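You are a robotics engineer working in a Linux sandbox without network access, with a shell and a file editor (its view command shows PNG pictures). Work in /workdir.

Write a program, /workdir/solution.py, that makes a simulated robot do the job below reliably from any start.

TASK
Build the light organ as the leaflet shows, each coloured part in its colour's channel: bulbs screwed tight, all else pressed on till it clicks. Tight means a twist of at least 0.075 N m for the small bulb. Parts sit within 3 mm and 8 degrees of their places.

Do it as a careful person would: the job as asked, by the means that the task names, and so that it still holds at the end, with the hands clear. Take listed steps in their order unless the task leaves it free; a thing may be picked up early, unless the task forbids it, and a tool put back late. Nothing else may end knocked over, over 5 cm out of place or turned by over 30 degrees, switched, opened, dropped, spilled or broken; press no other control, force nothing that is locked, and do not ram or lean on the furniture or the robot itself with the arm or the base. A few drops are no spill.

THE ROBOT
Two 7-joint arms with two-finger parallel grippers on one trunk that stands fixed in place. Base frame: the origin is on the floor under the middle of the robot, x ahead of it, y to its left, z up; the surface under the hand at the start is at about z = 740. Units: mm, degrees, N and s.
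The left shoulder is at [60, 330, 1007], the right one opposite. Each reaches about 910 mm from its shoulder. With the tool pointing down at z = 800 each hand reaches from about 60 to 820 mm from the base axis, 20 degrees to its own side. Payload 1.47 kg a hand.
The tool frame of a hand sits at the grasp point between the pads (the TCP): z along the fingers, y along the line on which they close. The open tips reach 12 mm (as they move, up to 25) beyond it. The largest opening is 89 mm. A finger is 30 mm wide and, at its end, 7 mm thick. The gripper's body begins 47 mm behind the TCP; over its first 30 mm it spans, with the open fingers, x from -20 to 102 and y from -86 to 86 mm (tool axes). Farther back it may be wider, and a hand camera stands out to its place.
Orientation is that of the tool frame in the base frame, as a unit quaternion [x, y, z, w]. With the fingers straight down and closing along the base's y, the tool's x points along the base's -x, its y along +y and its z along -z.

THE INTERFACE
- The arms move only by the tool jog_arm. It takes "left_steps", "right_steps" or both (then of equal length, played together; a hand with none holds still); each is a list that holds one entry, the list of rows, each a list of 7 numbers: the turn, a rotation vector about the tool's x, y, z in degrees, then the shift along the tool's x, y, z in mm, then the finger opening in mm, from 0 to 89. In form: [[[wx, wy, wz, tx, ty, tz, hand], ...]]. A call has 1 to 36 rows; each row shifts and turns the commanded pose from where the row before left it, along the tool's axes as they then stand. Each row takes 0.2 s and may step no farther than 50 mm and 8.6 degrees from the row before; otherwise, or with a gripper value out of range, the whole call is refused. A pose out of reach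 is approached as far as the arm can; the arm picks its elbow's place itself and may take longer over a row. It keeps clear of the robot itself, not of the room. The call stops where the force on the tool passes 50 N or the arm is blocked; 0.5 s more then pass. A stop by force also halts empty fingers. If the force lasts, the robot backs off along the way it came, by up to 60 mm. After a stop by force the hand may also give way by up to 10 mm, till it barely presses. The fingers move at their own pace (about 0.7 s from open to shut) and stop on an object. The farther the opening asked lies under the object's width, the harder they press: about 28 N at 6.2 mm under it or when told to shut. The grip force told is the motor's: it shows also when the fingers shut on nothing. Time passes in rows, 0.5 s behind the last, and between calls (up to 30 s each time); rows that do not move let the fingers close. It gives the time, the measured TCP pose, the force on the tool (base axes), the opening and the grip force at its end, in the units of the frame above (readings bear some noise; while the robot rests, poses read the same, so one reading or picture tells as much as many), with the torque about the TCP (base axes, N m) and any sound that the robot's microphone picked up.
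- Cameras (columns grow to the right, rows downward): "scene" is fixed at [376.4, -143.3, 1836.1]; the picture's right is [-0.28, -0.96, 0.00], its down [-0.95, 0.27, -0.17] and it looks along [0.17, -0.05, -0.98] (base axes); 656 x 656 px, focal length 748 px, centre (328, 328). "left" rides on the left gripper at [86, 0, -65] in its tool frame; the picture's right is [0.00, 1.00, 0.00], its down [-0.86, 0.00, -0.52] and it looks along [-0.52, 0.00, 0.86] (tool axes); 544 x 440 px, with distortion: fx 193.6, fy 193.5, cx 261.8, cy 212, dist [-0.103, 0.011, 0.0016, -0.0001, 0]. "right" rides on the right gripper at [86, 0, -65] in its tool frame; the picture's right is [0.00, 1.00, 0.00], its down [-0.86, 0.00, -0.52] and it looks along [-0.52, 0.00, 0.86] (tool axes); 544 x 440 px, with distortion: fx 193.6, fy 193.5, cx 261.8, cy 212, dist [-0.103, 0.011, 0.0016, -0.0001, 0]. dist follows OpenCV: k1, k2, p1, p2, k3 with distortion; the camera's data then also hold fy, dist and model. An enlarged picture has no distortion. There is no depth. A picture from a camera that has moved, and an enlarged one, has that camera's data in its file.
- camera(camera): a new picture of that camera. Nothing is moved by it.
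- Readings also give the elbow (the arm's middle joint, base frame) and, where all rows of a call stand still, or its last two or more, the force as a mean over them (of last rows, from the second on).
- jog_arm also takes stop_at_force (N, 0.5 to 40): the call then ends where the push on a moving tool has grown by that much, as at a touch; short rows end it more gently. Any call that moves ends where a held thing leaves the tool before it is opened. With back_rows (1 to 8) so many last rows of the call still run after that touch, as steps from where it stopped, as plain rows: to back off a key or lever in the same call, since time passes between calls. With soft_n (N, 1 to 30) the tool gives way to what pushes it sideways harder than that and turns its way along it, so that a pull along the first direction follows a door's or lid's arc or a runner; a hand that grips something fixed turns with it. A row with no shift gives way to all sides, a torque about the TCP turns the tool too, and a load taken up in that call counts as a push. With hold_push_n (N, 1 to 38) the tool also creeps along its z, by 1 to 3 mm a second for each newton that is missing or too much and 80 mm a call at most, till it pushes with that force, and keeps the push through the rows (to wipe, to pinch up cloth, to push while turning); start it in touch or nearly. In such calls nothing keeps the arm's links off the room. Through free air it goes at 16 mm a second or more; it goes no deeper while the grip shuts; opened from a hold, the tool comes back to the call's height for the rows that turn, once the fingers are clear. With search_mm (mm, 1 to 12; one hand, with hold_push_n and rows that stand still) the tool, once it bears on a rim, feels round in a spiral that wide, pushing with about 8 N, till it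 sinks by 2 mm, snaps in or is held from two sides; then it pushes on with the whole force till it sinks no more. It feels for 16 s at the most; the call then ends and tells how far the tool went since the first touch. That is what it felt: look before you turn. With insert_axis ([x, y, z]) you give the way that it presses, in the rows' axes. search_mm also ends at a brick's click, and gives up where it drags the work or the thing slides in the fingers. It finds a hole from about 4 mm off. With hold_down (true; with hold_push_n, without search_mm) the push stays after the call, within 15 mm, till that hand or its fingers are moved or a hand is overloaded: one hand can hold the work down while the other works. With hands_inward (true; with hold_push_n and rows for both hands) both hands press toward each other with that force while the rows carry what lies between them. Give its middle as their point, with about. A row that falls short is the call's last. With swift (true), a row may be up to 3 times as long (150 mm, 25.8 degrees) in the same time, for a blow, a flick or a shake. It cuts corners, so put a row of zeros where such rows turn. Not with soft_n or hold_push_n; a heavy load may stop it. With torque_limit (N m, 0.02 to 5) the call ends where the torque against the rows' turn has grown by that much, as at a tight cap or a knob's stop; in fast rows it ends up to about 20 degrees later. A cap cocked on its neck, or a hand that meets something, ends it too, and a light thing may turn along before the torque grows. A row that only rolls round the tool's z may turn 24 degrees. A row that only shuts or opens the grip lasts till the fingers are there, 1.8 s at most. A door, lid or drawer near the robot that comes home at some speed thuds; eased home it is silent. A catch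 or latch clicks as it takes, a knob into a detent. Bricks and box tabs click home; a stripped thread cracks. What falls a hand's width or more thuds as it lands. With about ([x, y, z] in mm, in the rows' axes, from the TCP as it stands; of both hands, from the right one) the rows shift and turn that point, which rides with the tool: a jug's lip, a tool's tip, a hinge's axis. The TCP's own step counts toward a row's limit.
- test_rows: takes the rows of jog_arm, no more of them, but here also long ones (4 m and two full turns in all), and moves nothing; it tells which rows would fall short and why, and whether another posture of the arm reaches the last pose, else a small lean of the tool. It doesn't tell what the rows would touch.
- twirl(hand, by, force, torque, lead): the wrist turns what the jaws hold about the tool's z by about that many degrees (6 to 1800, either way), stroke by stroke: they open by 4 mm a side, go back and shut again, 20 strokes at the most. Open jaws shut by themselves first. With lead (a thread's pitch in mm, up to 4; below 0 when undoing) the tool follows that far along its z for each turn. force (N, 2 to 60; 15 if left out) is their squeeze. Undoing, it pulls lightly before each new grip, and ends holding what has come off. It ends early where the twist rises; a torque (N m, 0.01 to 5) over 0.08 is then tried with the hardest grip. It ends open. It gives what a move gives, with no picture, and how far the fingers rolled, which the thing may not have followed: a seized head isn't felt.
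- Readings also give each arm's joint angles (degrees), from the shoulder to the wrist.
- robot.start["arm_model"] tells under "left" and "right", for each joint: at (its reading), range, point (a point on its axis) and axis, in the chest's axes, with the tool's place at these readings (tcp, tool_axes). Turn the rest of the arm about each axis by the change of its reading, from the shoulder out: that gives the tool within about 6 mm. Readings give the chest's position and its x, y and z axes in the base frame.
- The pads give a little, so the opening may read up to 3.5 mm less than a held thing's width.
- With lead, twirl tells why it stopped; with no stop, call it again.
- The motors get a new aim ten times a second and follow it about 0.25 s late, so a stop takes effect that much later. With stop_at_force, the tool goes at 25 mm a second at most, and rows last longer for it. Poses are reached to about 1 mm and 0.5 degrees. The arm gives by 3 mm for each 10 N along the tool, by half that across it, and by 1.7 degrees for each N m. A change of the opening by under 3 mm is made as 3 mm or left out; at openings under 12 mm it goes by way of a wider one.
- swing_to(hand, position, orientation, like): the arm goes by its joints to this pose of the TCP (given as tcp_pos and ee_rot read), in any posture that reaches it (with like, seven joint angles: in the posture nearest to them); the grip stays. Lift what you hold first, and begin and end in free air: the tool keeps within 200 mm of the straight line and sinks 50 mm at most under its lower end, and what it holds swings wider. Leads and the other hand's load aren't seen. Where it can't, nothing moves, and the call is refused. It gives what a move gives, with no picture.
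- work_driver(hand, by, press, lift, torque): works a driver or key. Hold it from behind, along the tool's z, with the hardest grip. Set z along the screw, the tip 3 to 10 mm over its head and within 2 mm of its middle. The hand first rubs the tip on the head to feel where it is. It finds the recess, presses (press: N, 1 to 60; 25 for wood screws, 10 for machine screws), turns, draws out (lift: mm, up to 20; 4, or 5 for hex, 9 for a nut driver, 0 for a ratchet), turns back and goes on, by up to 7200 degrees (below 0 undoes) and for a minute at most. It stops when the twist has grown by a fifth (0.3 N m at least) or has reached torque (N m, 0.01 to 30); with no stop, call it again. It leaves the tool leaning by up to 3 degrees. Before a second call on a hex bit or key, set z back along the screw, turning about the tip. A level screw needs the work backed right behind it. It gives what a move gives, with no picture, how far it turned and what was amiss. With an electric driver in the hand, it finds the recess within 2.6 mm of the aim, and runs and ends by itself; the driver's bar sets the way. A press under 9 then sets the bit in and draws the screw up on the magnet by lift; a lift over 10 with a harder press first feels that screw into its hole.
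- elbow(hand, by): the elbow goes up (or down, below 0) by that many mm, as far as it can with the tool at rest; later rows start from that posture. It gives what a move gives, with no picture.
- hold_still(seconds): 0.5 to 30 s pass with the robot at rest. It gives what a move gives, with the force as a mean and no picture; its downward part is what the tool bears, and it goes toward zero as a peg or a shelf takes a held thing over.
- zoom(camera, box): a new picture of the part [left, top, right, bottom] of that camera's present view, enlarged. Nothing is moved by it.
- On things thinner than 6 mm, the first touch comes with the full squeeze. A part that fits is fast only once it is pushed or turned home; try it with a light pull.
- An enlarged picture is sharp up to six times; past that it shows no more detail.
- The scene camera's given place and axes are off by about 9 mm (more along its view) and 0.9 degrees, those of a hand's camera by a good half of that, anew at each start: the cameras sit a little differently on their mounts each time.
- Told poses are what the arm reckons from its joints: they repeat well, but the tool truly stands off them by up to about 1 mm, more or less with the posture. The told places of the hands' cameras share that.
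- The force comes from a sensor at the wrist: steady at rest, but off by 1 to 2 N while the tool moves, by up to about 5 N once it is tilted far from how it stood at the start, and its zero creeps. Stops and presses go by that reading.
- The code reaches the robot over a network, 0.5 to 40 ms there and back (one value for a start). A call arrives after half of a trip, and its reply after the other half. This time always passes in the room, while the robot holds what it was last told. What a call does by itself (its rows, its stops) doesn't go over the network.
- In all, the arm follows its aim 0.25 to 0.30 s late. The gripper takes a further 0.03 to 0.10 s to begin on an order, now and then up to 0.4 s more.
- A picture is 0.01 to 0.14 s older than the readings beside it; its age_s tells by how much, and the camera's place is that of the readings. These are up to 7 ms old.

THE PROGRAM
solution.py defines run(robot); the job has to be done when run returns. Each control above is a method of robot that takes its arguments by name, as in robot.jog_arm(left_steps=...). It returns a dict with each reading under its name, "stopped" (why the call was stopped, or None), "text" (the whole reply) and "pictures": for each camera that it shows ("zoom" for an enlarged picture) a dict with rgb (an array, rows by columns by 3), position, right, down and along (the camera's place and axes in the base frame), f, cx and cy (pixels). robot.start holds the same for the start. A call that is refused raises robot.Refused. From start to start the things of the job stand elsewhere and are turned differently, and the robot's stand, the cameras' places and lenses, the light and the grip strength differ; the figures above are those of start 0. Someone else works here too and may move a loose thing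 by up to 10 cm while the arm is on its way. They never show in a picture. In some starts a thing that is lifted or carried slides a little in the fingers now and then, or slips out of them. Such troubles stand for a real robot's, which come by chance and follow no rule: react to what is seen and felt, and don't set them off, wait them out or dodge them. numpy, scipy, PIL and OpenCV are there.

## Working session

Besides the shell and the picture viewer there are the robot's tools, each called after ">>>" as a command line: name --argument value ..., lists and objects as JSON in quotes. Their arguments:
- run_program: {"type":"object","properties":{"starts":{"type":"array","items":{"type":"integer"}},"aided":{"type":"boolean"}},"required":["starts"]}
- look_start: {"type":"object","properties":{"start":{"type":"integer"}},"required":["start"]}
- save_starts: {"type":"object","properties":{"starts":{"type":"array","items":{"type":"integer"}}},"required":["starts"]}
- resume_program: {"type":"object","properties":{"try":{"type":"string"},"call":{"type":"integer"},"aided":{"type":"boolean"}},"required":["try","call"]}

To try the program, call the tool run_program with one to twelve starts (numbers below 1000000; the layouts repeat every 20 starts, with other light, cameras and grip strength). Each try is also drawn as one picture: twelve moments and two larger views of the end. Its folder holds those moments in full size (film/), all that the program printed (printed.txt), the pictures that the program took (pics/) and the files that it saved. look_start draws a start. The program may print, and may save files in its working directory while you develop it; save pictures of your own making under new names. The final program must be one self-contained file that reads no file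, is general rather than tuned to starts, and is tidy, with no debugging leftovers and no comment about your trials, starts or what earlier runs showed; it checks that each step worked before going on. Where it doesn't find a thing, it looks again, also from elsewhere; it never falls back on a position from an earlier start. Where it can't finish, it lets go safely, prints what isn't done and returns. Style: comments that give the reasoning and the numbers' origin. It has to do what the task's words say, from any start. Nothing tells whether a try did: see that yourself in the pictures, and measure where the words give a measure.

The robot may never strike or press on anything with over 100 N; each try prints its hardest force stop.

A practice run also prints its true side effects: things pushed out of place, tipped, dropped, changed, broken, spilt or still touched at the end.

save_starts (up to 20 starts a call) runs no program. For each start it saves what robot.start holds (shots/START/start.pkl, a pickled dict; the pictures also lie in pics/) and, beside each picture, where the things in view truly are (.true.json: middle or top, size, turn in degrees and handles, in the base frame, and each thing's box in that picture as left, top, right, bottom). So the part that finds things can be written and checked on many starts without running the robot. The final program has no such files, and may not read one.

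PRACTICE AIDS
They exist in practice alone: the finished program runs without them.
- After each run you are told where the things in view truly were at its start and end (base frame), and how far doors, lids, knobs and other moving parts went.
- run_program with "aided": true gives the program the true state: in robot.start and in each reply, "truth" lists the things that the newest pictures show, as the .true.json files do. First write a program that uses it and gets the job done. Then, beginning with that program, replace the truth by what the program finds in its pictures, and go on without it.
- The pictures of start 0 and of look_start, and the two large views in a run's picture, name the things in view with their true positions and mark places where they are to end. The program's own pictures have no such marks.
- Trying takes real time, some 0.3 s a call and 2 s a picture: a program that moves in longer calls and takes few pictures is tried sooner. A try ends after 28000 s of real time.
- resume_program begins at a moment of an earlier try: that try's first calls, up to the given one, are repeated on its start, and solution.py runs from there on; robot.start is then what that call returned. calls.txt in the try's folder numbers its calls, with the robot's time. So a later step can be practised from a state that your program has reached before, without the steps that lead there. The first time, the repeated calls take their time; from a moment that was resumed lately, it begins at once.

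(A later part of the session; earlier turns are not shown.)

```bash
cd /workdir && cat src/80_workplace.py
```

```text
# --------------------------------------------------------------------------
# Finding things
# --------------------------------------------------------------------------

# Where each arm is out of the other one's way, wherever that works.
PARKED = {"left": pose([230, 620, 960], tool_turn(60)), "right": pose([120, -660, 960], tool_turn(-80))}

# Views of the base from all round: the hand's roll and pitch, and the camera's distance.
STATIONS = {"right": ((-150, 12, 300), (-75, 0, 260), (0, 25, 340), (75, 0, 260), (150, 12, 300)),
            "left": ((-150, 31, 330), (-60, 31, 300), (0, 31, 400), (60, 31, 300), (150, 31, 330))}

# Views of the whole bench from 380 mm, overlapping so that each place is in about
# four. The rows are the camera's x and the hand's pitch; the last one looks ahead.
SWEEP_ROWS = ((310, 14), (470, 14), (620, 14), (700, 31))
SWEEP_COLUMNS = {"right": (-700, -500, -300), "left": (-100, 100, 300)}
SWEEP_SHIFTS = ((0, 0), (-60, -80), (-25, 70))  # glare and what is hidden change with the viewpoint


class Workplace:
    """The robot's arms and cameras, and what is known of the things on the bench."""

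    def __init__(self, robot):
        self.left, self.right = self.arms = Arm(robot, "left"), Arm(robot, "right")
        self.cameras = {arm: Camera(robot, arm) for arm in self.arms}
        self.board = None  # the pose of the base
        self.fixed = None  # heights of what is no part of the kit
        self.foreign = None  # the cells of the small things among that
        self.loose = []  # the parts on the bench
        self.fitted = []  # the parts at home, in the base's frame
        self.bare = []  # views of the empty base, each with the base's pose at the time
        self.sweeps = 0  # how often the bench has been looked over
        self.doubts = []  # places where taking a part has failed

    def park(self):
        """Takes both arms aside from where they are in free air."""
        for arm in self.arms:
            goal = PARKED[arm.name]
            if arm.miss(goal) > 10 and not arm.swing(goal):
                arm.move(at_height(arm.told, max(arm.told[2, 3], goal[2, 3])), goal)

    def sweep(self):
        """Views of the whole bench, from other places each time. The scene camera
        may stand so low that things hide each other, so the hands take them."""
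        self.park()
        views, (dx, dy) = [], SWEEP_SHIFTS[self.sweeps % len(SWEEP_SHIFTS)]
        self.sweeps += 1
        for arm in self.arms:
            for k, y in enumerate(SWEEP_COLUMNS[arm.name]):
                for x, pitch in SWEEP_ROWS[::(-1) ** k]:
                    turn = tool_turn(0, pitch)
                    if arm.swing(pose([x + dx, y + dy, TABLE + 380] - turn @ CAMERA_AT, turn)):
                        views.append(self.cameras[arm].look_ahead())
            self.park()
        log('  sweep', len(views))  #D
        return views

    def board_view(self, arm, roll, pitch, distance):
        """A pose from which the arm's camera sees the base, leaning out as far as it must."""
        centre = self.board[:3, 3]
        azimuth = heading(centre - arm.shoulder)
        for lean in range(0, 60, 10):
            t = viewing_pose(centre, rot(-lean * level(azimuth + 90)) @ tool_turn(azimuth + roll, pitch), distance)
            if arm.posture(t) is not None:
                return t
        return None

    def calibrate(self):
        """Finds the base, takes out the errors of the cameras' places, and maps the bench."""
        overviews = self.sweep()
        self.board = spot_board(overviews, (250, -650), (800, 150))
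        views, boards = [], []
        for arm in self.arms[::-1]:
            for station in STATIONS[arm.name]:
                t = self.board_view(arm, *station)
                if t is None or not arm.swing(t):
                    continue
                view = self.cameras[arm].look(self.board[:3, 3], 130)
                if not views:
                    self.board = spot_board([view], self.board[:2, 3] - 50, self.board[:2, 3] + 50)
                board, share = fit_board(view, self.board, (14, 6, 2.5, 1.2), rise=10)
                log('  cal', arm.name, station[0], share)  #D
                if share > 0.4:
                    views.append(view)
                    boards.append(board)
            self.park()
        if any(sum(view.camera.arm is arm for view in views) < 2 for arm in self.arms):
            raise Setback("the base cannot be made out")
        self.board = calibrate(views, boards)
        log('  spread', *[np.linalg.norm(fit_board(view, self.board)[0][:3, 3] - self.board[:3, 3]) for view in views])  #D
        if any(np.linalg.norm(fit_board(view, self.board)[0][:3, 3] - self.board[:3, 3]) > 3 for view in views):
            raise Setback("the views of the base do not agree")
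        self.bare = [(view, self.board) for view in views]
        self.take_stock(overviews)
        log('  board', self.board[:3, 3], heading(self.board[:3, 0]))  #D

    def take_stock(self, views):
        """Finds the kit's parts and maps all else. Of each kind the kit has a known
        number; what looks less like one than those is the neighbour's."""
        for more in (1, 2, 0):
            found = sorted(find_parts(views, self.solids()), key=lambda part: -part.likeness)
            # Nothing has fallen yet, so a bulb that seems to stand is a washer or a valve.
            found = [part for part in found if not part.standing and (part.kind is not BULB or part.pose[2, 2] < 0.7)]
            self.loose = [part for kind, colour in KIT for part in
                          [part for part in found if (part.kind, part.colour) == (kind, colour)][:1 if colour else 3]]
            sure = [part for part in self.loose if part.likeness > 0.65]
            log('  stock', len(sure), [(str(p), p.centre[:2].round().tolist(), round(float(p.likeness), 2), p in self.loose) for p in found if p.likeness < 0.75 or p not in self.loose])  #D
            if len(sure) == 3 * len(SEATS) or not more:
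                break
            views = views + self.sweep()
        self.fixed = fixtures(views, self.solids() + [part.points for part in sure])
        _, patches, stats, _ = cv2.connectedComponentsWithStats((self.fixed > 0).astype(np.uint8))
        self.foreign = cv2.dilate((stats[patches, cv2.CC_STAT_AREA] < 2000).astype(np.uint8), disc(11)) > 0

    def fitted_solids(self, board=None):
        return [apply(self.board if board is None else board, part.points) for part in self.fitted]

    def solids(self):
        """The base with all that is on it, as convex point sets."""
        plinth = box_corners((*BOARD_SIZE, BOARD_TOP), (0, 0, -BOARD_TOP / 2))
        return [apply(self.board, points) for points in [plinth] + FITTINGS] + self.fitted_solids()

    def heights(self, without=None):
        """How high things stand over each cell of the bench."""
        heights = self.fixed.copy()
        for points in self.solids() + [part.points for part in self.loose if part is not without]:
            np.maximum(heights, points[:, 2].max() - TABLE, out=heights, where=BENCH.cover(points, 1))
        return heights

    def survey(self, lost=None):
        """Looks over the whole bench anew. The base may have been moved as well."""
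        views, centre = self.sweep(), self.board[:3, 3]
        for guess in (self.board, spot_board(views, centre[:2] - 130, centre[:2] + 130)):
            fits = [fit_board(view, guess, solids=self.fitted_solids(guess))
                    for view in views if view.shows(view.project(guess[:3, 3]), 30)]
            board, share = max(fits, key=lambda fit: fit[1], default=(None, 0))
            log('  survey', share, share and board[:3, 3] - centre)  #D
            if share > 0.6:
                self.board = at_height(board, centre[2])
                break
        self.loose = find_parts(views, self.solids(), lost)

    def search_base(self, kind, colour):
        """Looks for a part that has fallen on the base. Two of the views of the empty
        base are taken again, and all that is as it was, or fitted since, is blanked."""
        self.park()
        views = []
        for bare, board in sorted(self.bare, key=lambda old: old[0].frame[2, 3]):
            arm, t = bare.camera.arm, self.board @ inv(board) @ bare.tool
            if len(views) == 2 or not arm.swing(t):
                continue
            view = bare.camera.look(self.board[:3, 3], 130)
            now = fit_board(view, self.board, solids=self.fitted_solids())[0]
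            corners = box_corners((*BOARD_SIZE, 0))[::2]
            warp = cv2.getPerspectiveTransform(bare.project(apply(board, corners)).astype(np.float32),
                                               view.project(apply(now, corners)).astype(np.float32))
            old = cv2.warpPerspective(bare.smooth, warp, view.rgb.shape[1::-1])
            # Shadows darken by up to a third, and edges shift by a few pixels.
            same = ((view.smooth < cv2.dilate(old, disc(5)) + 25) & (view.smooth > cv2.erode(old, disc(5)) / 1.5 - 10)).all(-1)
            blank = ~closed(opened(~same, 3), 15)
            for points in self.fitted_solids():
                blank |= view.cover(apply(now @ inv(self.board), points), 1.5)
            view.blank(blank | ~view.cover(apply(now, box_corners((*BOARD_SIZE, 60), 8 * EZ)), 25))
            views.append(view)
            self.park()
        part = len(views) == 2 and find_lodged(views, Grid(self.board[:2, 3] - 150, self.board[:2, 3] + 150, 1.0), kind, colour)
        note(self, "base", views, part or Part(kind, colour, self.board), None if part else 130)  #D
        if part and part.score > 0.35 and apply(inv(self.board), part.centre)[2] > 0:
            self.loose = [other for other in self.loose if not overlap(part, other)] + [part]

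    def trust(self, part):
        """A part's likeness, less for each failure to take one from its place."""
        failures = sum(np.linalg.norm(part.centre - place) < 12 for place in self.doubts)
        return min(part.likeness, 1) - 0.2 * failures - 0.3 * BENCH.lookup(self.foreign, part.centre)

    def candidate(self, kind, colour):
        """The loose part that is most surely of the kind wanted. One that lies on
        the base comes first, as it is in the way."""
        def seen():  # the leaflet's pictures look like parts, too
            return [part for part in self.loose if part.kind is kind and part.colour == colour
                    and BENCH.lookup(self.fixed, part.centre) <= RACK_HEIGHT]

        due = 1 if colour else 3 - sum(part.kind is kind for part in self.fitted)
        if sum(self.trust(part) > 0.6 for part in seen()) < due:
            self.search_base(kind, colour)
        if max(map(self.trust, seen()), default=0) < 0.45:
            self.survey((kind, colour))
        log('  candidates', *[f'{p.centre[0]:.0f},{p.centre[1]:.0f}:{self.trust(p):.2f}{"L"*p.lodged}' for p in seen()])  #D
        if not seen():
            raise Setback("it is nowhere to be seen")
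        return max(seen(), key=lambda part: self.trust(part) + 0.5 * part.lodged)

    def look_at(self, arm, part):
        """Takes the part's pose from close by."""
        view = self.cameras[arm].look(part.centre, part.kind.radius + 15)
        fit = fit_part([view], part, (6, 4, 2, 1.5), hidden=behind_fingers(view.tool, arm.gap))
        piece = apply(part.pose, part.kind.pieces[0][0].mean(0))
        other = best_fit([view], part.kind, part.colour, lambda z: view.on_plane(view.project(piece), z))
        if other.score > fit.score + 0.1:
            fit = other
        note(self, "look", [view], fit)  #D
        if BENCH.lookup(self.foreign, fit.centre):
            if fit.standing or fit.likeness < 0.82:
                raise Setback("it is not where it seemed to be")
            own = BENCH.cover(fit.points, 10) & self.foreign
            self.fixed[own] = self.foreign[own] = 0
        if fit.likeness > 0.82:  # whatever else was seen in its place was a piece of it
            self.loose = [other for other in self.loose if other is part or not overlap(fit, other)]
        touching = self.heights(part)[BENCH.cover(fit.points, 2 if fit.likeness > 0.75 else 10)].any()
        if (fit.standing and fit.kind not in (RELAY, CAP)) or fit.likeness < (0.9 if touching else 0.75):
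            fit = self.look_from_aside(arm, fit, view, touching)
        if fit.likeness < 0.62:
            raise Setback("it is not where it was")
        part.pose, part.score, part.top_known, part.lodged = fit.pose, fit.score, fit.top_known, fit.lodged
        return view

    def look_from_aside(self, arm, part, view, touching):
        """With a second view, tells how a part rests, and whether it is up on what it touches."""
        start = arm.told
        arm.move(shifted(start, 25 * EZ - 50 * level(arm.azimuth(start))))
        views = [view, self.cameras[arm].look(part.centre, part.kind.radius + 25)]
        arm.move(start)
        piece = view.project(apply(part.pose, part.kind.pieces[0][0].mean(0)))
        resting = fit_part(views, part, (4, 3, 2, 1.5))
        other = best_fit(views, part.kind, part.colour, lambda z: view.on_plane(piece, z))
        if other.score > resting.score + 0.08:
            resting = other
        grid = Grid(part.centre[:2] - 55, part.centre[:2] + 55, 1.0)
        lodged = touching and find_lodged(views, grid, part.kind, part.colour)
        log('  aside', part.score, resting.score, resting.pose[2, :3], lodged and lodged.score, lodged and lodged.centre - resting.centre)  #D
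        note(self, "aside", views[1:], lodged or resting)  #D
        return lodged if lodged and lodged.score > resting.score + 0.08 else resting

    def look_at_board(self, place):
        """Takes the base's pose anew with the right hand's camera, as it slides
        easily; place is where it matters most. Tells whether the picture was clear."""
        arm = self.right
        view = self.cameras[arm].look(0.4 * place + 0.6 * self.board[:3, 3], 120)
        solids = self.fitted_solids() + [apply(view.tool, box_corners(high - low, (high + low) / 2))
                                         for low, high in gripper_boxes(arm.gap)[3:]]
        if arm.load is not None:
            solids.append(apply(view.tool, arm.load.points))
        board, share = fit_board(view, self.board, solids=solids)
        if share < 0.6:
            board, share = max((board, share), fit_board(view, self.board, (14, 6, 2.5, 1.2), solids), key=lambda fit: fit[1])
        log('  board', share, self.board[:3, :3].T @ (apply(board @ inv(self.board), place) - place), heading(board[:3, 0]) - heading(self.board[:3, 0]))  #D
        if share > 0.45:
            self.board = at_height(board, self.board[2, 3])
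        return share > 0.45

    def find_board(self):
        """Looks for the base up to 130 mm from where it was, with the right hand well over it."""
        centre = self.board[:3, 3]
        view = self.cameras[self.right].look(centre, 200)
        old, self.board = self.board, at_height(spot_board([view], centre[:2] - 130, centre[:2] + 130), centre[2])
        if not self.look_at_board(self.board[:3, 3]):
            self.board = old
            raise Setback("the base is not where it was")

    def look_at_load(self, holder, viewer):
        """Where the held part is in the fingers, as it can slide and turn between the pads."""
        load = holder.load
        view = self.cameras[viewer].look(apply(holder.pose, load.centre), load.kind.radius + 15)
        tool = view.tool if viewer is holder else holder.pose
        # A hand's own camera looks between its fingers and cannot tell how far off the part is.
        spread = (0.6, 0.2, 0.6, 0.5, 1, 0.5) if viewer is holder else (3, 0.4, 3, 0.4, 5, 0.4)
        # Little of a part stands out of the left hand, but colours show against its fingers.
        hidden = behind_fingers(tool, holder.gap, holder is self.right or load.kind is BULB)

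        def fit_from(x, z, tilt):
            guess = load.at(tool @ pose(load.centre + [x, 0, z], rot(tilt * EY) @ load.pose[:3, :3]))
            fit = fit_part([view], guess, (4, 3, 2, 1.5), spread, tool[:3, :3], hidden)
            return fit.score - 0.005 * np.hypot(x, z) - 0.002 * abs(tilt), fit

        fits = [fit_from(0, 0, 0)]
        if fits[0][0] < 0.8 and viewer is holder:
            fits += [fit_from(s, s, 0) for s in (-7, -3.5, 3.5, 7)]
        elif fits[0][0] < 0.8:
            fits += [fit_from(x, z, tilt) for x in (-6, 0, 6) for z in (-6, 0, 6, 12) for tilt in (-15, 0, 15)]
        fit = max(fits, key=lambda fit: fit[0])[1]
        note(self, "load", [view], fit)  #D
        fit = fit.at(inv(tool) @ fit.pose, fit.score)
        log('  load', holder.name[0], 'by', viewer.name[0], fit.score, fit.centre - load.centre, rotvec(fit.pose[:3, :3] @ load.pose[:3, :3].T))  #D
        return fit
```

```bash
cd /workdir && cat src/85_hands.py src/70_grips.py
```

```text
# --------------------------------------------------------------------------
# Getting a part into the right hand, its top towards the wrist
# --------------------------------------------------------------------------

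WAITING = {"left": pose([330, 330, 930], tool_turn(0)), "right": pose([330, -520, 930], tool_turn(-30))}
MEETING = np.array([400.0, 20.0, 850.0])  # where a part goes from hand to hand
PASSING = unit([0, 1, -1])  # there, the way from the part's top to its foot
HOVER = 70.0  # from here the hand camera sees the place of a grip, 30 degrees from above


class Hands(Workplace):
    def __init__(self, robot):
        super().__init__(robot)
        self.failed = []  # grips that did not work

    def travel(self, arm, goal, opening=None):
        """Up, across and down, 25 mm over everything and over a dome that may have been moved."""
        points = gripper_points(round(max(arm.gap, opening or 0)))[::5]
        if arm.load is not None:
            points = np.vstack([points, arm.load.points])
        heights = np.maximum(cv2.dilate(self.heights(), disc(31)), 50)
        way = [arm.told] + arm.route(goal)
        swept = np.array([apply(t, points) for t in way])
        rise = (TABLE + 25 + BENCH.lookup(heights, swept) - swept[..., 2]).max(1)
        low = np.array([t[2, 3] for t in way]) + np.maximum(rise, 0)
        low = np.minimum(np.maximum.accumulate(low), np.maximum.accumulate(low[::-1])[::-1])  # no dips
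        low = [max(low[max(0, k - 1):k + 2]) if 0 < k < len(way) - 1 else z for k, z in enumerate(low)]
        arm.move(*[at_height(t, z) for t, z in zip(way, low)], goal, opening=opening)

    def make_way(self, arm):
        """Takes the other arm out of this one's way."""
        other = self.left if arm is self.right else self.right
        if other.hand * other.told[1, 3] > other.hand * WAITING[other.name][1, 3] + 5:
            self.travel(other, WAITING[other.name])

    def straighten(self):
        """Rows let an arm's elbow drift sideways, towards its joints' limits; a swing undoes that."""
        for arm in self.arms:
            if abs(arm.joints[2]) > 60:
                self.travel(arm, WAITING[arm.name])
                arm.swing(PARKED[arm.name])

    def reachable(self, arm, tool, gap, lift=HOVER + 30):
        """Whether the arm gets there and to that height over it, 12 mm clear of the leaflet."""
        if abs(arm.roll(tool)) > 160 or any(arm.posture(shifted(tool, up * EZ)) is None for up in (lift, 0)):
            return False
        points = apply(tool, gripper_points(round(gap))[::3])
        near = np.max([BENCH.lookup(self.fixed, points + 12 * level(a)) for a in (0, 90, -90)], 0)
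        return not ((near > RACK_HEIGHT) & (TABLE + near > points[:, 2] + 10)).any()

    def find_top(self, part):
        """Looks at a relay or a cap from one side after another till its print shows."""
        blank = []
        for turn in (45, 225, 135, 315, 0, 180, 90, 270):
            sides = [s * axis for axis in part.pose[:3, :3].T if abs(axis[2]) < 0.5 for s in (1, -1)]
            unseen = [side for side in sides if not any(side @ normal > 0.7 for normal in blank)]
            t = pose(part.centre + 75 * EZ, tool_turn(heading(sides[0]) + turn))
            t = shifted(t, 15 * t[:3, 0])
            arms = [arm for arm in self.arms if self.reachable(arm, t, 70, 40)]
            if not arms or not any(side @ t[:3, 0] > 0.5 for side in unseen):
                continue
            arm = arms[-1] if part.kind is CAP else arms[0]
            self.make_way(arm)
            self.travel(arm, t, 70)
            view = self.look_at(arm, part)
            if part.lodged or self.read_top(view, part, blank):
                return

    def read_top(self, view, part, blank):
        """Turns the part's frame so that its top is where the view shows print, or
        underneath if all other faces are blank. Tells whether the top is known."""
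        marks = face_marks(view, part)
        top, mark = max(marks, key=lambda face: face[1])
        blank += [normal for normal, _ in marks]
        log('  marks', [(n.round().astype(int).tolist(), round(float(m), 2)) for n, m in marks])  #D
        if mark < 0.235:  # blank faces come to 0.2 at most, print to 0.27 at least
            faces = [s * axis for axis in part.pose[:3, :3].T for s in (1, -1) if s * axis[2] > -0.5]
            if not all(any(face @ normal > 0.7 for normal in blank) for face in faces):
                return False
            top = -EZ
        part.pose, part.top_known = with_top(view, part, top).pose, True
        return True

    def final_grip(self, part, heights, roll=160):
        """The arm and the grip with which the part can be taken as it lies, or None."""
        if part.standing or part.lodged:
            return None
        arm, grips = (self.right, top_grips(part)) if part.pose[2, 2] > 0.9 else (self.left, low_grips(part))
        for grip in sorted(grips, key=lambda grip: abs(arm.roll(grip.tool)) - 10 * grip.width
                           - 20 * grip.tool[:3, 0] @ arm.told[:3, 0]):  # of two alike, the one at hand
            if abs(arm.roll(grip.tool)) < roll and not clash(grip.tool, grip.opening, heights) \
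                    and not any(map(grip.resembles, self.failed)) and self.reachable(arm, grip.tool, grip.opening):
                return arm, grip
        return None

    def any_grip(self, part, arms):
        """The arm and the grip that best get the part out of where it lies."""
        heights, best = self.heights(part), (np.inf, None, None)
        for cost, grip in any_grips(part):
            if cost > best[0]:
                break
            cost += 2 * np.sqrt(clash(grip.tool, grip.opening, heights)) + 4 * sum(map(grip.resembles, self.failed))
            if part.standing and not tips_over(part, grip):
                cost += 8
            for arm in arms:
                total = cost + abs(arm.roll(grip.tool)) / 500
                if total < best[0] and self.reachable(arm, grip.tool, grip.opening):
                    best = (total, arm, grip)
        if best[1] is None:
            raise Setback("it is out of reach")
        return best[1:]

    def hover(self, arm, part, grip):
        self.make_way(arm)
        self.travel(arm, shifted(grip.tool, HOVER * EZ), max(grip.opening, 30))
        if not part.lodged:
            self.look_at(arm, part)

    def grasp(self, arm, part, grip):
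        """From the hover down onto the part, and up with it."""
        arm.move(shifted(grip.tool, (HOVER - 10) * EZ), opening=grip.opening, within=0.8)
        self.failed.append(grip)
        if arm.feel(grip.tool, 6):
            log('  touched', arm.pose[2, 3] - grip.tool[2, 3])  #D
            tips = apply(arm.pose, gripper_points(round(grip.opening)))[:, 2].min()
            if arm.pose[2, 3] > grip.tool[2, 3] + 3 and (grip.exact or tips > part.points[:, 2].max() - 4):
                raise Setback("the fingers met something on their way down")
            arm.retreat(0.8 * EZ)
        arm.fingers(0)
        if not grip.holds(arm.gap):
            raise Setback(f"the fingers closed to {arm.gap} mm instead of {grip.width:.0f}")
        self.failed.pop()
        self.loose.remove(part)
        arm.load = part.at(inv(arm.pose) @ pose(part.centre, rot(grip.skew * EZ) @ part.pose[:3, :3]))
        arm.rest = grip.tool[:3, :3]
        if part.lodged and arm.feel(shifted(arm.told, 25 * EZ), 5):
            self.failed.append(grip)
            arm.load = None
            raise Setback("the fingers have caught something that is fast")
        arm.move(shifted(grip.tool, HOVER * EZ))

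    def lay_down(self, arm, suits=None):
        """Sets what the arm holds on a free place, if possible one that suits."""
        heights, load = self.heights(), arm.load
        room = cv2.distanceTransform((heights == 0).astype(np.uint8), cv2.DIST_L2, 3)
        spots = [np.array([x, y, TABLE]) for x in range(320, 660, 20) for y in range(-460, 160, 20)]
        spots.sort(key=lambda spot: np.linalg.norm(spot[:2] - [430, -20]) / 20 - min(BENCH.lookup(room, spot), 70))
        lowest = np.vstack([load.points, gripper_points(round(arm.gap))]) @ arm.rest[2]
        for spot, yaw in product(spots[:80], sorted(range(-180, 180, 30), key=abs)):
            turn = rot(yaw * EZ) @ arm.rest
            tool = pose(spot - np.r_[turn[:2] @ load.centre, lowest.min()], turn)
            there = load.at(tool @ load.pose, 0.9)
            if not clash(shifted(tool, EZ), arm.gap + 12, heights) and self.reachable(arm, tool, WIDE) \
                    and (suits is None or suits(there, heights)):
                self.make_way(arm)
                self.travel(arm, shifted(tool, HOVER * EZ))
                touched = arm.feel(shifted(tool, 8 * EZ), 5) or arm.feel(tool, 5, 3)
                if touched:
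                    arm.retreat(0.5 * EZ)
                arm.load = None
                arm.fingers(arm.gap + 12)
                self.loose.append(there)
                arm.move(shifted(tool, HOVER * EZ))
                return there
        if suits is None:
            raise Setback("there is no free place on the bench")
        return self.lay_down(arm)

    def fetch(self, part):
        """Takes a part that lies too far away, hemmed in or badly turned with any
        grip, and lays it in the middle, where both hands can get at it."""
        arm, grip = self.any_grip(part, self.arms)
        for _ in range(2):
            self.hover(arm, part, grip)
            grip = self.any_grip(part, [arm])[1]
            if np.allclose(grip.tool[:3, :3], arm.told[:3, :3], atol=0.3):
                break
        else:
            self.travel(arm, shifted(grip.tool, HOVER * EZ))
        log('  fetch', arm.name, angle_between(grip.tool[:3, 2], -EZ), 'skew', grip.skew, 'play', (grip.opening - grip.width) / 2, 'clash', clash(grip.tool, grip.opening, self.heights(part)))  #D
        self.grasp(arm, part, grip)
        if not part.lodged and not part.standing:
            return self.lay_down(arm, lambda there, heights: not there.top_known or self.final_grip(there, heights, 120))
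        if part.standing and tips_over(part, grip):
            arm.rest = arm.rest @ rot(-75 * EY)
        self.lay_down(arm)
        self.survey()  # it has settled in some way of its own
        return self.candidate(part.kind, part.colour)

    def take(self, part):
        """Ends with the part in the right hand, its top towards the wrist."""
        for _ in range(4):
            if not part.top_known and not part.lodged:
                self.find_top(part)
            plan = part.top_known and self.final_grip(part, self.heights(part))
            if plan:
                arm, grip = plan
                self.hover(arm, part, grip)
                plan = part.top_known and self.final_grip(part, self.heights(part), 165)
                if plan and plan[0] is arm:
                    if not np.allclose(plan[1].tool[:3, :3], arm.told[:3, :3], atol=0.3):
                        continue
                    self.grasp(arm, part, plan[1])
                    if arm is self.left:
                        self.hand_over()
                    return
            part = self.fetch(part)
        raise Setback("it does not come to lie so that it can be taken")

    def hand_over(self):
        """The hands meet at a right angle, so the right one gets the part from its top end."""
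        left, right = self.left, self.right
        giving = np.column_stack([PASSING, EX, np.cross(PASSING, EX)])
        self.travel(left, pose(MEETING - giving @ left.load.centre, giving))

        def taking():
            held = left.load.at(left.pose @ left.load.pose)
            along = -held.pose[:3, 2]
            side = unit(EX - along * along[0])
            width = np.ptp(extent(held, np.cross(along, side)))
            depth = 5.5 if held.kind is CAP else DEPTHS[held.kind]
            place = held.centre + along * (depth - held.kind.size[2] / 2 - tip_reach(width))
            return held, Grip(pose(place, np.column_stack([side, np.cross(along, side), along])), width, 6)

        held, grip = taking()
        self.travel(right, backed(grip.tool, DEPTHS[held.kind] + 25), grip.opening)
        fit = self.look_at_load(left, right)
        if fit.score > 0.55:
            left.load = fit
        held, grip = taking()
        right.move(backed(grip.tool, DEPTHS[held.kind] + 6))
        if right.feel(grip.tool, 6):
            raise Setback("the hands met in the hand-over")
        right.fingers(0)
        if not grip.holds(right.gap):
            raise Setback("the right hand did not get hold of it")
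        left.load, right.load, right.rest = None, held.at(inv(right.pose) @ held.pose), tool_turn(0)
        right.load.pose[1, 3] = 0  # the fingers centre it
        left.fingers(left.gap + 12)
        left.move(backed(left.told, 50))

    def gauge(self):
        """Measures the right hand's load at the meeting place, where the left camera
        sees it from beside a finger. Gives what the right camera makes of it then."""
        left, right = self.left, self.right
        if np.linalg.norm(apply(right.pose, right.load.centre) - MEETING) > 25:
            showing = np.column_stack([EX, np.cross(PASSING, EX), PASSING])
            self.make_way(right)
            self.travel(right, pose(MEETING - showing @ right.load.centre, showing))
        self.travel(left, pose(MEETING + [0, 80, 80], tool_turn(90)))
        fit = self.look_at_load(right, left)
        if fit.score < 0.4:
            raise Setback("it is not in the fingers as it should be")
        right.load = fit
        right.load.pose[1, 3] = 0
        return self.look_at_load(right, right)


# --------------------------------------------------------------------------
# Grips
# --------------------------------------------------------------------------

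def gripper_boxes(gap):
    """The gripper as boxes in the tool frame: from its description and from pictures of it."""
    tip, half = tip_reach(gap), gap / 2
    boxes = [((-20, -52, -77), (37, 52, -47)), ((20, -20, -85), (102, 20, -47)), ((-60, -52, -250), (40, 52, -77))]
    for inner, outer, top, end in ((half, half + 7, tip - 12, tip), (half, half + 13, tip - 55, tip - 12),
                                   (half, 55 + 0.35 * gap, -77, tip - 55)):
        boxes += [((-FINGER_HALF, inner, top), (FINGER_HALF, outer, end)),
                  ((-FINGER_HALF, -outer, top), (FINGER_HALF, -inner, end))]
    return np.array(boxes, float)


@lru_cache(maxsize=200)
def gripper_points(gap):
    """Points on the gripper's surface, closest together at the fingertips."""
    points = []
    for low, high in gripper_boxes(gap):
        spacing = 3.5 if high[2] > -30 else 10.0
        axes = [np.linspace(a, b, int((b - a) / spacing) + 2) for a, b in zip(low, high)]
        cloud = np.stack(np.meshgrid(*axes), -1).reshape(-1, 3)
        points.append(cloud[((cloud == low) | (cloud == high)).any(1)])
    return np.vstack(points)


def behind_fingers(tool, gap, also_in_front=True):
    """A test for places that the fingers hide in a view, or are the background of."""
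    boxes, into = gripper_boxes(gap)[3:] + np.array([[-1.0], [1.0]]), inv(tool)

    def hidden(view, places):
        eye, ends = apply(into, view.frame[:3, 3]), apply(into, places)
        rays = ends - eye + 1e-9
        bounds = (boxes[:, :, None] - eye) / rays
        enter, leave = bounds.min(1).max(-1), bounds.max(1).min(-1)
        return ((enter < leave) & (leave > 0) & ((enter < 1) | also_in_front)).any(0)

    return hidden


def clash(tool, gap, heights):
    """How many of the gripper's points would be in the bench, or less than 2 mm over a thing."""
    points = apply(tool, gripper_points(round(gap)))
    tops = BENCH.lookup(heights, points)
    return int((points[:, 2] < TABLE + np.where(tops > 0, tops + 2, 0)).sum())


def extent(part, direction):
    along = (part.points - part.centre) @ direction
    return along.min(), along.max()


class Grip:
    """A tool pose at a part, the width between the pads there, and the opening to come in with."""

    def __init__(self, tool, width, play=5.0):
        self.tool, self.width, self.opening = tool, width, min(WIDE, width + 2 * play)
        self.skew = 0.0  # by how much the closing fingers will turn the part
        self.exact = True  # whether the part has to be held just so

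    def holds(self, gap):
        """Whether the fingers have closed on the part; the pads give by up to 3.5 mm."""
        return (self.width - 3.5 if self.exact else 4) < gap < self.width + 3

    def resembles(self, other):
        off = inv(self.tool) @ other.tool
        return np.linalg.norm(off[:3, 3]) < 6 and abs(off[1, 1]) > 0.95 and off[2, 2] > 0.95


def grip_from_above(point, yaw, pitch, width, tips, play=5.0):
    """A grip whose pads have the point in their middle, with their lowest
    corners so many mm over the bench."""
    turn, lean = tool_turn(yaw, pitch), np.radians(max(abs(pitch), 0.1))
    side = -1.0 if pitch >= 0 else 1.0  # of the corner that is lowest
    height = max(point[2] - TABLE - tips, 1.0)
    near = -height * np.tan(lean)  # the pad's ends at the point's height, from that corner
    far = min(height / np.tan(lean), near + 2 * FINGER_HALF / np.cos(lean))
    corner = np.r_[point[:2], TABLE + tips] + side * level(yaw) * (near + far) / 2
    return Grip(pose(corner - turn @ [side * FINGER_HALF, 0, tip_reach(width)], turn), width, play)


def any_grips(part):
    """All ways of taking a part from above, the plainest first, each with its
    awkwardness. To keep clear of things or within reach, the hand may lean,
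    open less wide, take the part by one end, or come in askew and let the
    fingers square it up."""
    ways = []
    for k in np.flatnonzero(abs(part.pose[2, :3]) < 0.7):
        axis = unit(part.pose[:3, k] * [1, 1, 0])
        low, high = extent(part, axis)
        width = np.ptp(extent(part, np.cross(EZ, axis)))
        # A card's contact edge is thinner than the gap under the fingertips.
        thin_edge = part.kind is CARD and k != 2 and not part.standing
        ends = [high] if part.kind is CARD and k == 2 else [low, high]
        places = [(0, 0, 0.0)] + [(0, skew, abs(skew) / 8) for skew in (-35, -20, 20, 35)] \
            + [(end + np.sign(end) * beyond, 0, cost) for end in ends for beyond, cost in ((-6, 1.0), (7, 2.5))]
        for (shift, skew, cost), back, pitch, play in product(
                places, (0, 180), (0, 10, -10, 20, -20, 30, -30, 40, 50), (5.0, 2.5)):
            if low <= shift <= high or pitch == 0:
                ways.append((cost + abs(pitch) / 20 + width / 40 + (5 - play) / 2 + 6 * thin_edge,
                             shift * axis, heading(axis) + skew + back, skew, pitch, play))
    tips = max(part.points[:, 2].min() + 1.5, part.centre[2] - 12, TABLE + 1.5) - TABLE
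    for cost, shift, yaw, skew, pitch, play in sorted(ways, key=lambda way: way[0]):
        across = level(yaw + 90)
        low, high = extent(part, across)
        if high - low + 2 * play <= WIDE:
            grip = grip_from_above(part.centre + shift + across * (low + high) / 2, yaw, pitch, high - low, tips, play)
            grip.skew, grip.exact = skew, False
            yield cost, grip


# How far down from a part's top the right hand's tips reach. A fuse is held by
# its ends, just over its axis, since fingers at its sides would land on the clips.
DEPTHS = {FUSE: 4.6, RELAY: 9.5, CAP: 8.5, BULB: 27.0, CARD: 12.0, DOME: 30.0}

# The left hand's grip on a lying part: where the middle of the fingers is along
# the part's axis, and how high their tips are over the bench. Fingers that
# cross need 2 mm between them; a card or a dome is wide enough for both pairs.
LOW_GRIPS = {RELAY: (-16.5, 1.5), CAP: (-16.0, 1.5), BULB: (-24.5, 4.0), CARD: (6.0, 1.5), DOME: (-8.0, 13.0)}


def tips_over(part, grip):
    """Whether the hand leans far enough to lay the part flat by leaning the other way."""
    return grip.tool[2, 0] > 0.6 and (part.kind is not CARD or abs(grip.tool[:3, 1] @ part.pose[:3, 1]) < 0.3)


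def top_grips(part):
    """The right hand's grips on a part that stands as it is to be fitted."""
    sides = [(1, 0)] if part.kind is FUSE else [(0, 1), (1, 0)]
    tips = part.points[:, 2].max() - TABLE - DEPTHS[part.kind]
    return [grip_from_above(part.centre, heading(sign * part.pose[:3, along]), 0, part.kind.size[across], tips)
            for along, across in sides for sign in (1, -1)]


def low_grips(part):
    """The left hand's grip on a lying part. It leaves the top end free, and has
    the camera on the side of the foot, out of the right hand's way."""
    top, (middle, tips) = part.pose[:3, 2], LOW_GRIPS[part.kind]
    width = 13.0 if part.kind is BULB else np.ptp(extent(part, unit(np.cross(EZ, top))))
    return [grip_from_above(part.centre + middle * top, heading(-top), 0, width, tips)]
```

```bash
cd /workdir && cat src/90_job.py
```

```text
# --------------------------------------------------------------------------
# Fitting the parts
# --------------------------------------------------------------------------

class Seat:
    """Where a kind of part goes, in the frame of the middle channel. The heights
    are those of the part's middle, felt with the arm: at home, in the seat's
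    mouth before the click, and on the rim when it has missed by a little."""

    def __init__(self, x, y, home, mouth, rim):
        self.x, self.y, self.home, self.mouth, self.rim = x, y, home, mouth, rim


# In the order of the leaflet's steps.
SEATS = {FUSE: Seat(0, -24, 11.0, 15.8, 18.4), RELAY: Seat(-16, -56, 10.2, 11.8, 17.5),
         CAP: Seat(19, -54, 17.7, 19.3, 27.5), BULB: Seat(0, 48, 29.5, 36.3, 46.5),
         CARD: Seat(0, 5, 24.1, 30.0, 35.0), DOME: Seat(0, 48, 33.6, 34.2, 38.4)}

HELD_PUSH = 20.0  # parts begin to slide in the fingers at 25 N
FULL_PUSH = 48.0  # push fits take up to 45 N, and a move stops at 50 N
TIGHT = 0.1  # N m; a third more than the task asks, for what the wrist feels besides
TRIES = 6  # for each part
THREAD = 2.7  # a bulb sinks by this much in a turn


class Job(Hands):
    def __init__(self, robot):
        super().__init__(robot)
        self.misses = []  # for each part so far: what its aim hangs on, and by how much it was off
        self.done = []  # pairs of a kind and a channel
        # The last two arise where a picture holds nothing that can be fitted.
        self.troubles = (Setback, robot.Refused, ValueError, cv2.error)

    def seat(self, kind, channel):
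        seat = SEATS[kind]
        return self.board @ pose([seat.x + (channel - 1) * PITCH, seat.y, seat.home])

    def aim_terms(self, tool):
        """The aim is off by a millimetre or two: partly along the tool's x, from
        the gauging of the load, and partly along the bench, from the arm's sag."""
        return np.column_stack([tool[:2, 0] * (self.right.load.kind is not FUSE), np.eye(2)])

    def note_miss(self, channel):
        """The seat has drawn the load into place, which shows the error of the aim."""
        right = self.right
        miss = apply(right.pose, right.load.centre) - self.seat(right.load.kind, channel)[:3, 3]
        self.misses.append(np.column_stack([self.aim_terms(right.pose), np.clip(miss[:2], -3, 3)]))

    def tool_at(self, channel, height):
        """The right hand's pose with its load's middle at that height over the seat."""
        right, load = self.right, self.right.load
        place = at_height(self.seat(load.kind, channel), self.board[2, 3] + height)
        turns = np.array([0.0, 180.0])
        if load.kind in (BULB, DOME):  # round; the fingers go between the neighbours
            turns += heading(self.board[:3, 0]) - heading((place @ inv(load.pose))[:3, 1])
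        tool = min((place @ pose(turn=rot(turn * EZ)) @ inv(load.pose) for turn in turns),
                   key=lambda tool: abs(right.roll(tool)))
        rows = np.vstack([np.eye(3, 4) * 0.7] + self.misses)  # the first three keep the estimate modest
        error = np.linalg.lstsq(rows[:, :3], rows[:, 3], rcond=None)[0]
        return shifted(tool, np.r_[self.aim_terms(tool) @ error, 0])

    def load_height(self):
        return apply(self.right.pose, self.right.load.centre)[2] - self.board[2, 3]

    def approach(self, channel):
        """Brings the load to just over its seat, looking at the base on the way."""
        right, kind = self.right, self.right.load.kind
        self.make_way(right)
        self.travel(right, self.tool_at(channel, SEATS[kind].rim + 60))
        if not self.look_at_board(self.seat(kind, channel)[:3, 3]):
            self.travel(right, self.tool_at(1, 180))
            self.find_board()
        if right.miss(self.tool_at(channel, SEATS[kind].rim + 60)) > 5:
            self.travel(right, self.tool_at(channel, SEATS[kind].rim + 60))
        if right.feel(self.tool_at(channel, SEATS[kind].rim + 15), 5):
            raise Setback("it met something over its seat")
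        right.move(right.told)
        self.look_at_board(self.seat(kind, channel)[:3, 3])

    def touch_down(self, channel, aside=0.0):
        """Lowers the load onto its seat and presses lightly. Tells whether it is in the mouth."""
        right, seat = self.right, SEATS[self.right.load.kind]
        right.move(shifted(self.tool_at(channel, seat.rim + 4 + 4 * (right.load.kind is BULB)), aside), within=0.7)
        right.tare()
        where(self, 'over', channel)  #D
        right.feel(at_height(right.told, self.tool_at(channel, seat.mouth - 2.5)[2, 3]), 3, 2)
        right.push(7, self.tool_at(channel, seat.home)[2, 3])
        where(self, 'light', channel)  #D
        return self.in_mouth()

    def pressed_end(self):
        """How far from the load's middle, along the base, the push on it acts."""
        right = self.right
        return (right.pressure_point(self.board[2, 3] + 12) - apply(right.pose, right.load.centre)) @ self.board[:3, 0]

    def in_mouth(self):
        seat = SEATS[self.right.load.kind]
        limit = min((seat.mouth + seat.rim) / 2, seat.mouth + 3)
        if self.right.load.kind is FUSE:  # the two heights lie close; on an end plate, that end bears the push
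            limit += 0.5 if abs(self.pressed_end()) < 8 else -0.5
        return self.right.clicked or self.load_height() < limit

    def enter(self, channel):
        """Sets the load into the mouth of its seat; tells whether it went in."""
        right = self.right
        right.clicked = False
        if self.touch_down(channel):
            return True
        if right.load.kind is not FUSE:
            right.ease()
            right.jog([right.told] * 3, hold_push_n=10, search_mm=3.5)
            right.jog([right.told] * 3)
            where(self, 'search', channel)  #D
            return self.in_mouth()
        # The clips lead a fuse in sideways, but it can land on an end plate. The
        # push then acts at that end, and it is set down again towards the other.
        along, aside = self.board[:3, 0], 0.0
        for _ in range(6):
            log('   end', self.pressed_end())  #D
            aside -= 0.7 * np.sign(self.pressed_end())
            right.ease()
            right.retreat(4 * EZ)
            if self.touch_down(channel, aside * along):
                return True
        return False

    def insert(self, channel):
        """Gets the load into its seat's mouth. If it has slid in the fingers on
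        the way there, or does not go in, it is measured anew."""
        right = self.right
        fuse = right.load.kind is FUSE  # held by its ends, it is hidden from the left camera
        for _ in range(1 if fuse else 3):
            before = right.load if fuse else self.gauge()
            self.approach(channel)
            now = self.look_at_load(right, right)
            # Pale parts are hard to make out against the base; a slide of theirs shows at the touch.
            if min(now.score, before.score) < 0.6 or np.linalg.norm(now.centre - before.centre) < 2.5:
                if self.enter(channel):
                    return
                right.ease()
                right.retreat(40 * EZ)
            log('  AGAIN')  #D
        raise Setback("it does not go into its seat")

    def let_go(self, channel):
        """Opens the fingers round the load in its seat. Gives the grip that held it."""
        right = self.right
        right.ease()
        where(self, f'held {right.clicked}', channel)  #D
        self.note_miss(channel)
        grip, right.load = Grip(right.pose, right.gap, 4), None
        right.fingers(grip.opening)
        return grip

    def press(self, part, force):
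        """Presses on the part's top with the shut fingertips. Tells how far it then is from home."""
        right = self.right
        yaw = yaw_and_lean(right.told[:3, :3])[0]
        top = pose(np.r_[part.centre[:2], part.points[:, 2].max() + tip_reach(0)], tool_turn(yaw))
        right.fingers(0)
        right.move(shifted(top, 16 * EZ))
        right.tare()
        right.feel(shifted(top, -4 * EZ), 2, 2)
        before = right.pose[2, 3] - top[2, 3]  #D
        got = 0  #D
        if force and not right.clicked:
            got = right.push(force, top[2, 3] - 3)
            if not right.clicked and got > force - 3:
                right.bear(force + 8)
        height = right.pose[2, 3] - top[2, 3]
        log('   press', before, '->', height, 'at', got, right.clicked)  #D
        right.ease()
        right.retreat(40 * EZ)
        return height

    def screw_in(self, part):
        """Turns the bulb that stands in its socket till it is tight. Tells whether it is."""
        right, tight = self.right, False
        for _ in range(4):
            reply = right.twirl(by=1800, force=20, torque=TIGHT, lead=THREAD)
            log('   twirl', reply.get("fingers rolled"), reply["stopped"], reply.get("heard"))  #D
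            tight = "twist" in str(reply["stopped"])
            if tight:
                break
        right.retreat(45 * EZ)
        return abs(self.press(part, 0)) < 3 and tight

    def press_home(self, part):
        """Tells whether the part has clicked and stands at its proper height."""
        self.right.retreat(45 * EZ)
        return abs(self.press(part, FULL_PUSH)) < 3 and self.right.clicked

    def take_back(self, load, grip):
        """Takes a part that is not surely home by its top again and pulls lightly.
        If it is fast, it is left there; else it comes out in the fingers."""
        right = self.right
        right.move(shifted(grip.tool, 30 * EZ), opening=grip.opening + 4)
        if right.feel(grip.tool, 4):
            right.retreat(EZ)
        if load.kind is BULB:
            right.twirl(by=-1500, force=30, lead=-THREAD)
        right.tare()
        right.fingers(0)
        if not grip.holds(right.gap):
            raise Setback("it has fallen out of its seat")
        right.load = load
        for _ in range(5):  # the weakest push fit holds 5 N; the arm gives 1 mm for 3 N
            right.jog([shifted(right.told, 0.7 * EZ)] * 3)
            log('   pull', right.force - right.free_force)  #D
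            if (right.force - right.free_force)[2] < -2.5:
                right.ease()
                right.load = None
                right.fingers(grip.opening)
                right.retreat(45 * EZ)
                return
        right.retreat(45 * EZ)
        raise Setback("it did not go home")

    def fit(self, kind, channel):
        """Takes a part of that kind and fits it in the channel."""
        right = self.right
        self.straighten()
        part = self.candidate(kind, None if (kind, None) in KIT else COLOURS[channel])
        self.doubts.append(part.centre.copy())
        self.take(part)
        self.doubts.pop()
        self.insert(channel)
        load, part = right.load, right.load.at(self.seat(kind, channel))
        if kind not in (FUSE, BULB):
            right.push(HELD_PUSH, self.tool_at(channel, SEATS[kind].home - 2)[2, 3])
        grip = self.let_go(channel)
        if not (self.screw_in(part) if kind is BULB else self.press_home(part)):
            log('  NOT HOME')  #D
            self.take_back(load, grip)
        note(self, "done", [self.cameras[right].look(part.centre, kind.radius + 15)], part)  #D
        self.fitted.append(part.at(inv(self.board) @ part.pose))
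        self.done.append((kind, channel))
        self.failed.clear()

    def clear_hands(self):
        """Draws both hands back from whatever they touch, and lays down what they hold."""
        for arm in self.arms:
            load, arm.load, arm.told = arm.load, None, arm.pose
            arm.jog([arm.told] * 4)  # fingers that have lost their load go on closing
            if arm.gap > 3:
                arm.load = load
        for arm in self.arms[::-1]:
            if arm.load is None:
                arm.fingers(max(arm.opening, arm.gap + 8))
            arm.retreat(-50 * arm.told[:3, 2])
        for arm in self.arms:
            if arm.load is not None:
                self.lay_down(arm)
            if arm.told[2, 3] < WAITING[arm.name][2, 3]:
                self.travel(arm, WAITING[arm.name])

    def recover(self):
        """After a setback: hands clear and empty, and a fresh look at the bench."""
        for _ in range(4):
            try:
                self.clear_hands()
                self.survey()
                return
            except self.troubles as why:
                print(f"While clearing the hands: {why}")
                log(traceback.format_exc() * (not isinstance(why, Setback)))  #D
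        raise Setback("the hands do not get clear")

    def missing(self, kinds):
        return [seat for seat in product(kinds, range(3)) if seat not in self.done]

    def build(self):
        """Works through the leaflet. A step is begun only when the one before is complete."""
        for _ in range(3):
            try:
                if self.fixed is None:
                    self.calibrate()
            except self.troubles as why:
                print(f"While looking for the base: {why}")
                log(traceback.format_exc() * (not isinstance(why, Setback)))  #D
        if self.fixed is None:
            raise Setback("the base was not found")
        for kind in SEATS:
            for channel, _ in product(range(3), range(TRIES)):
                if (kind, channel) not in self.done:
                    checkpoint(self, f'{kind.name} {channel}')  #D
                    try:
                        self.fit(kind, channel)
                    except self.troubles as why:
                        print(f"The {kind.name} of the {COLOURS[channel]} channel: {why}")
                        log('  SETBACK', traceback.format_exc() * (not isinstance(why, Setback)))  #D
                        self.recover()
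            if self.missing([kind]):
                raise Setback(f"not every {kind.name} could be fitted")

    def finish(self):
        """Leaves the hands empty and clear. A load that finds no free place is
        lowered till it touches, and let go there."""
        for arm in self.arms:
            if arm.load is not None:
                arm.told = arm.pose
                arm.feel(at_height(arm.told, TABLE), 4)
                arm.fingers(arm.gap + 12)
                arm.retreat(-60 * arm.told[:3, 2])
        self.park()


def run(robot):
    job = Job(robot)
    for step in (job.build, job.finish):
        try:
            step()
        except job.troubles as why:
            print(f"Stopped: {why}")
    missing = [f"the {kind.name} of the {COLOURS[channel]} channel" for kind, channel in job.missing(SEATS)]
    print("Not done: " + ", ".join(missing) if missing else "The light organ is built.")
```

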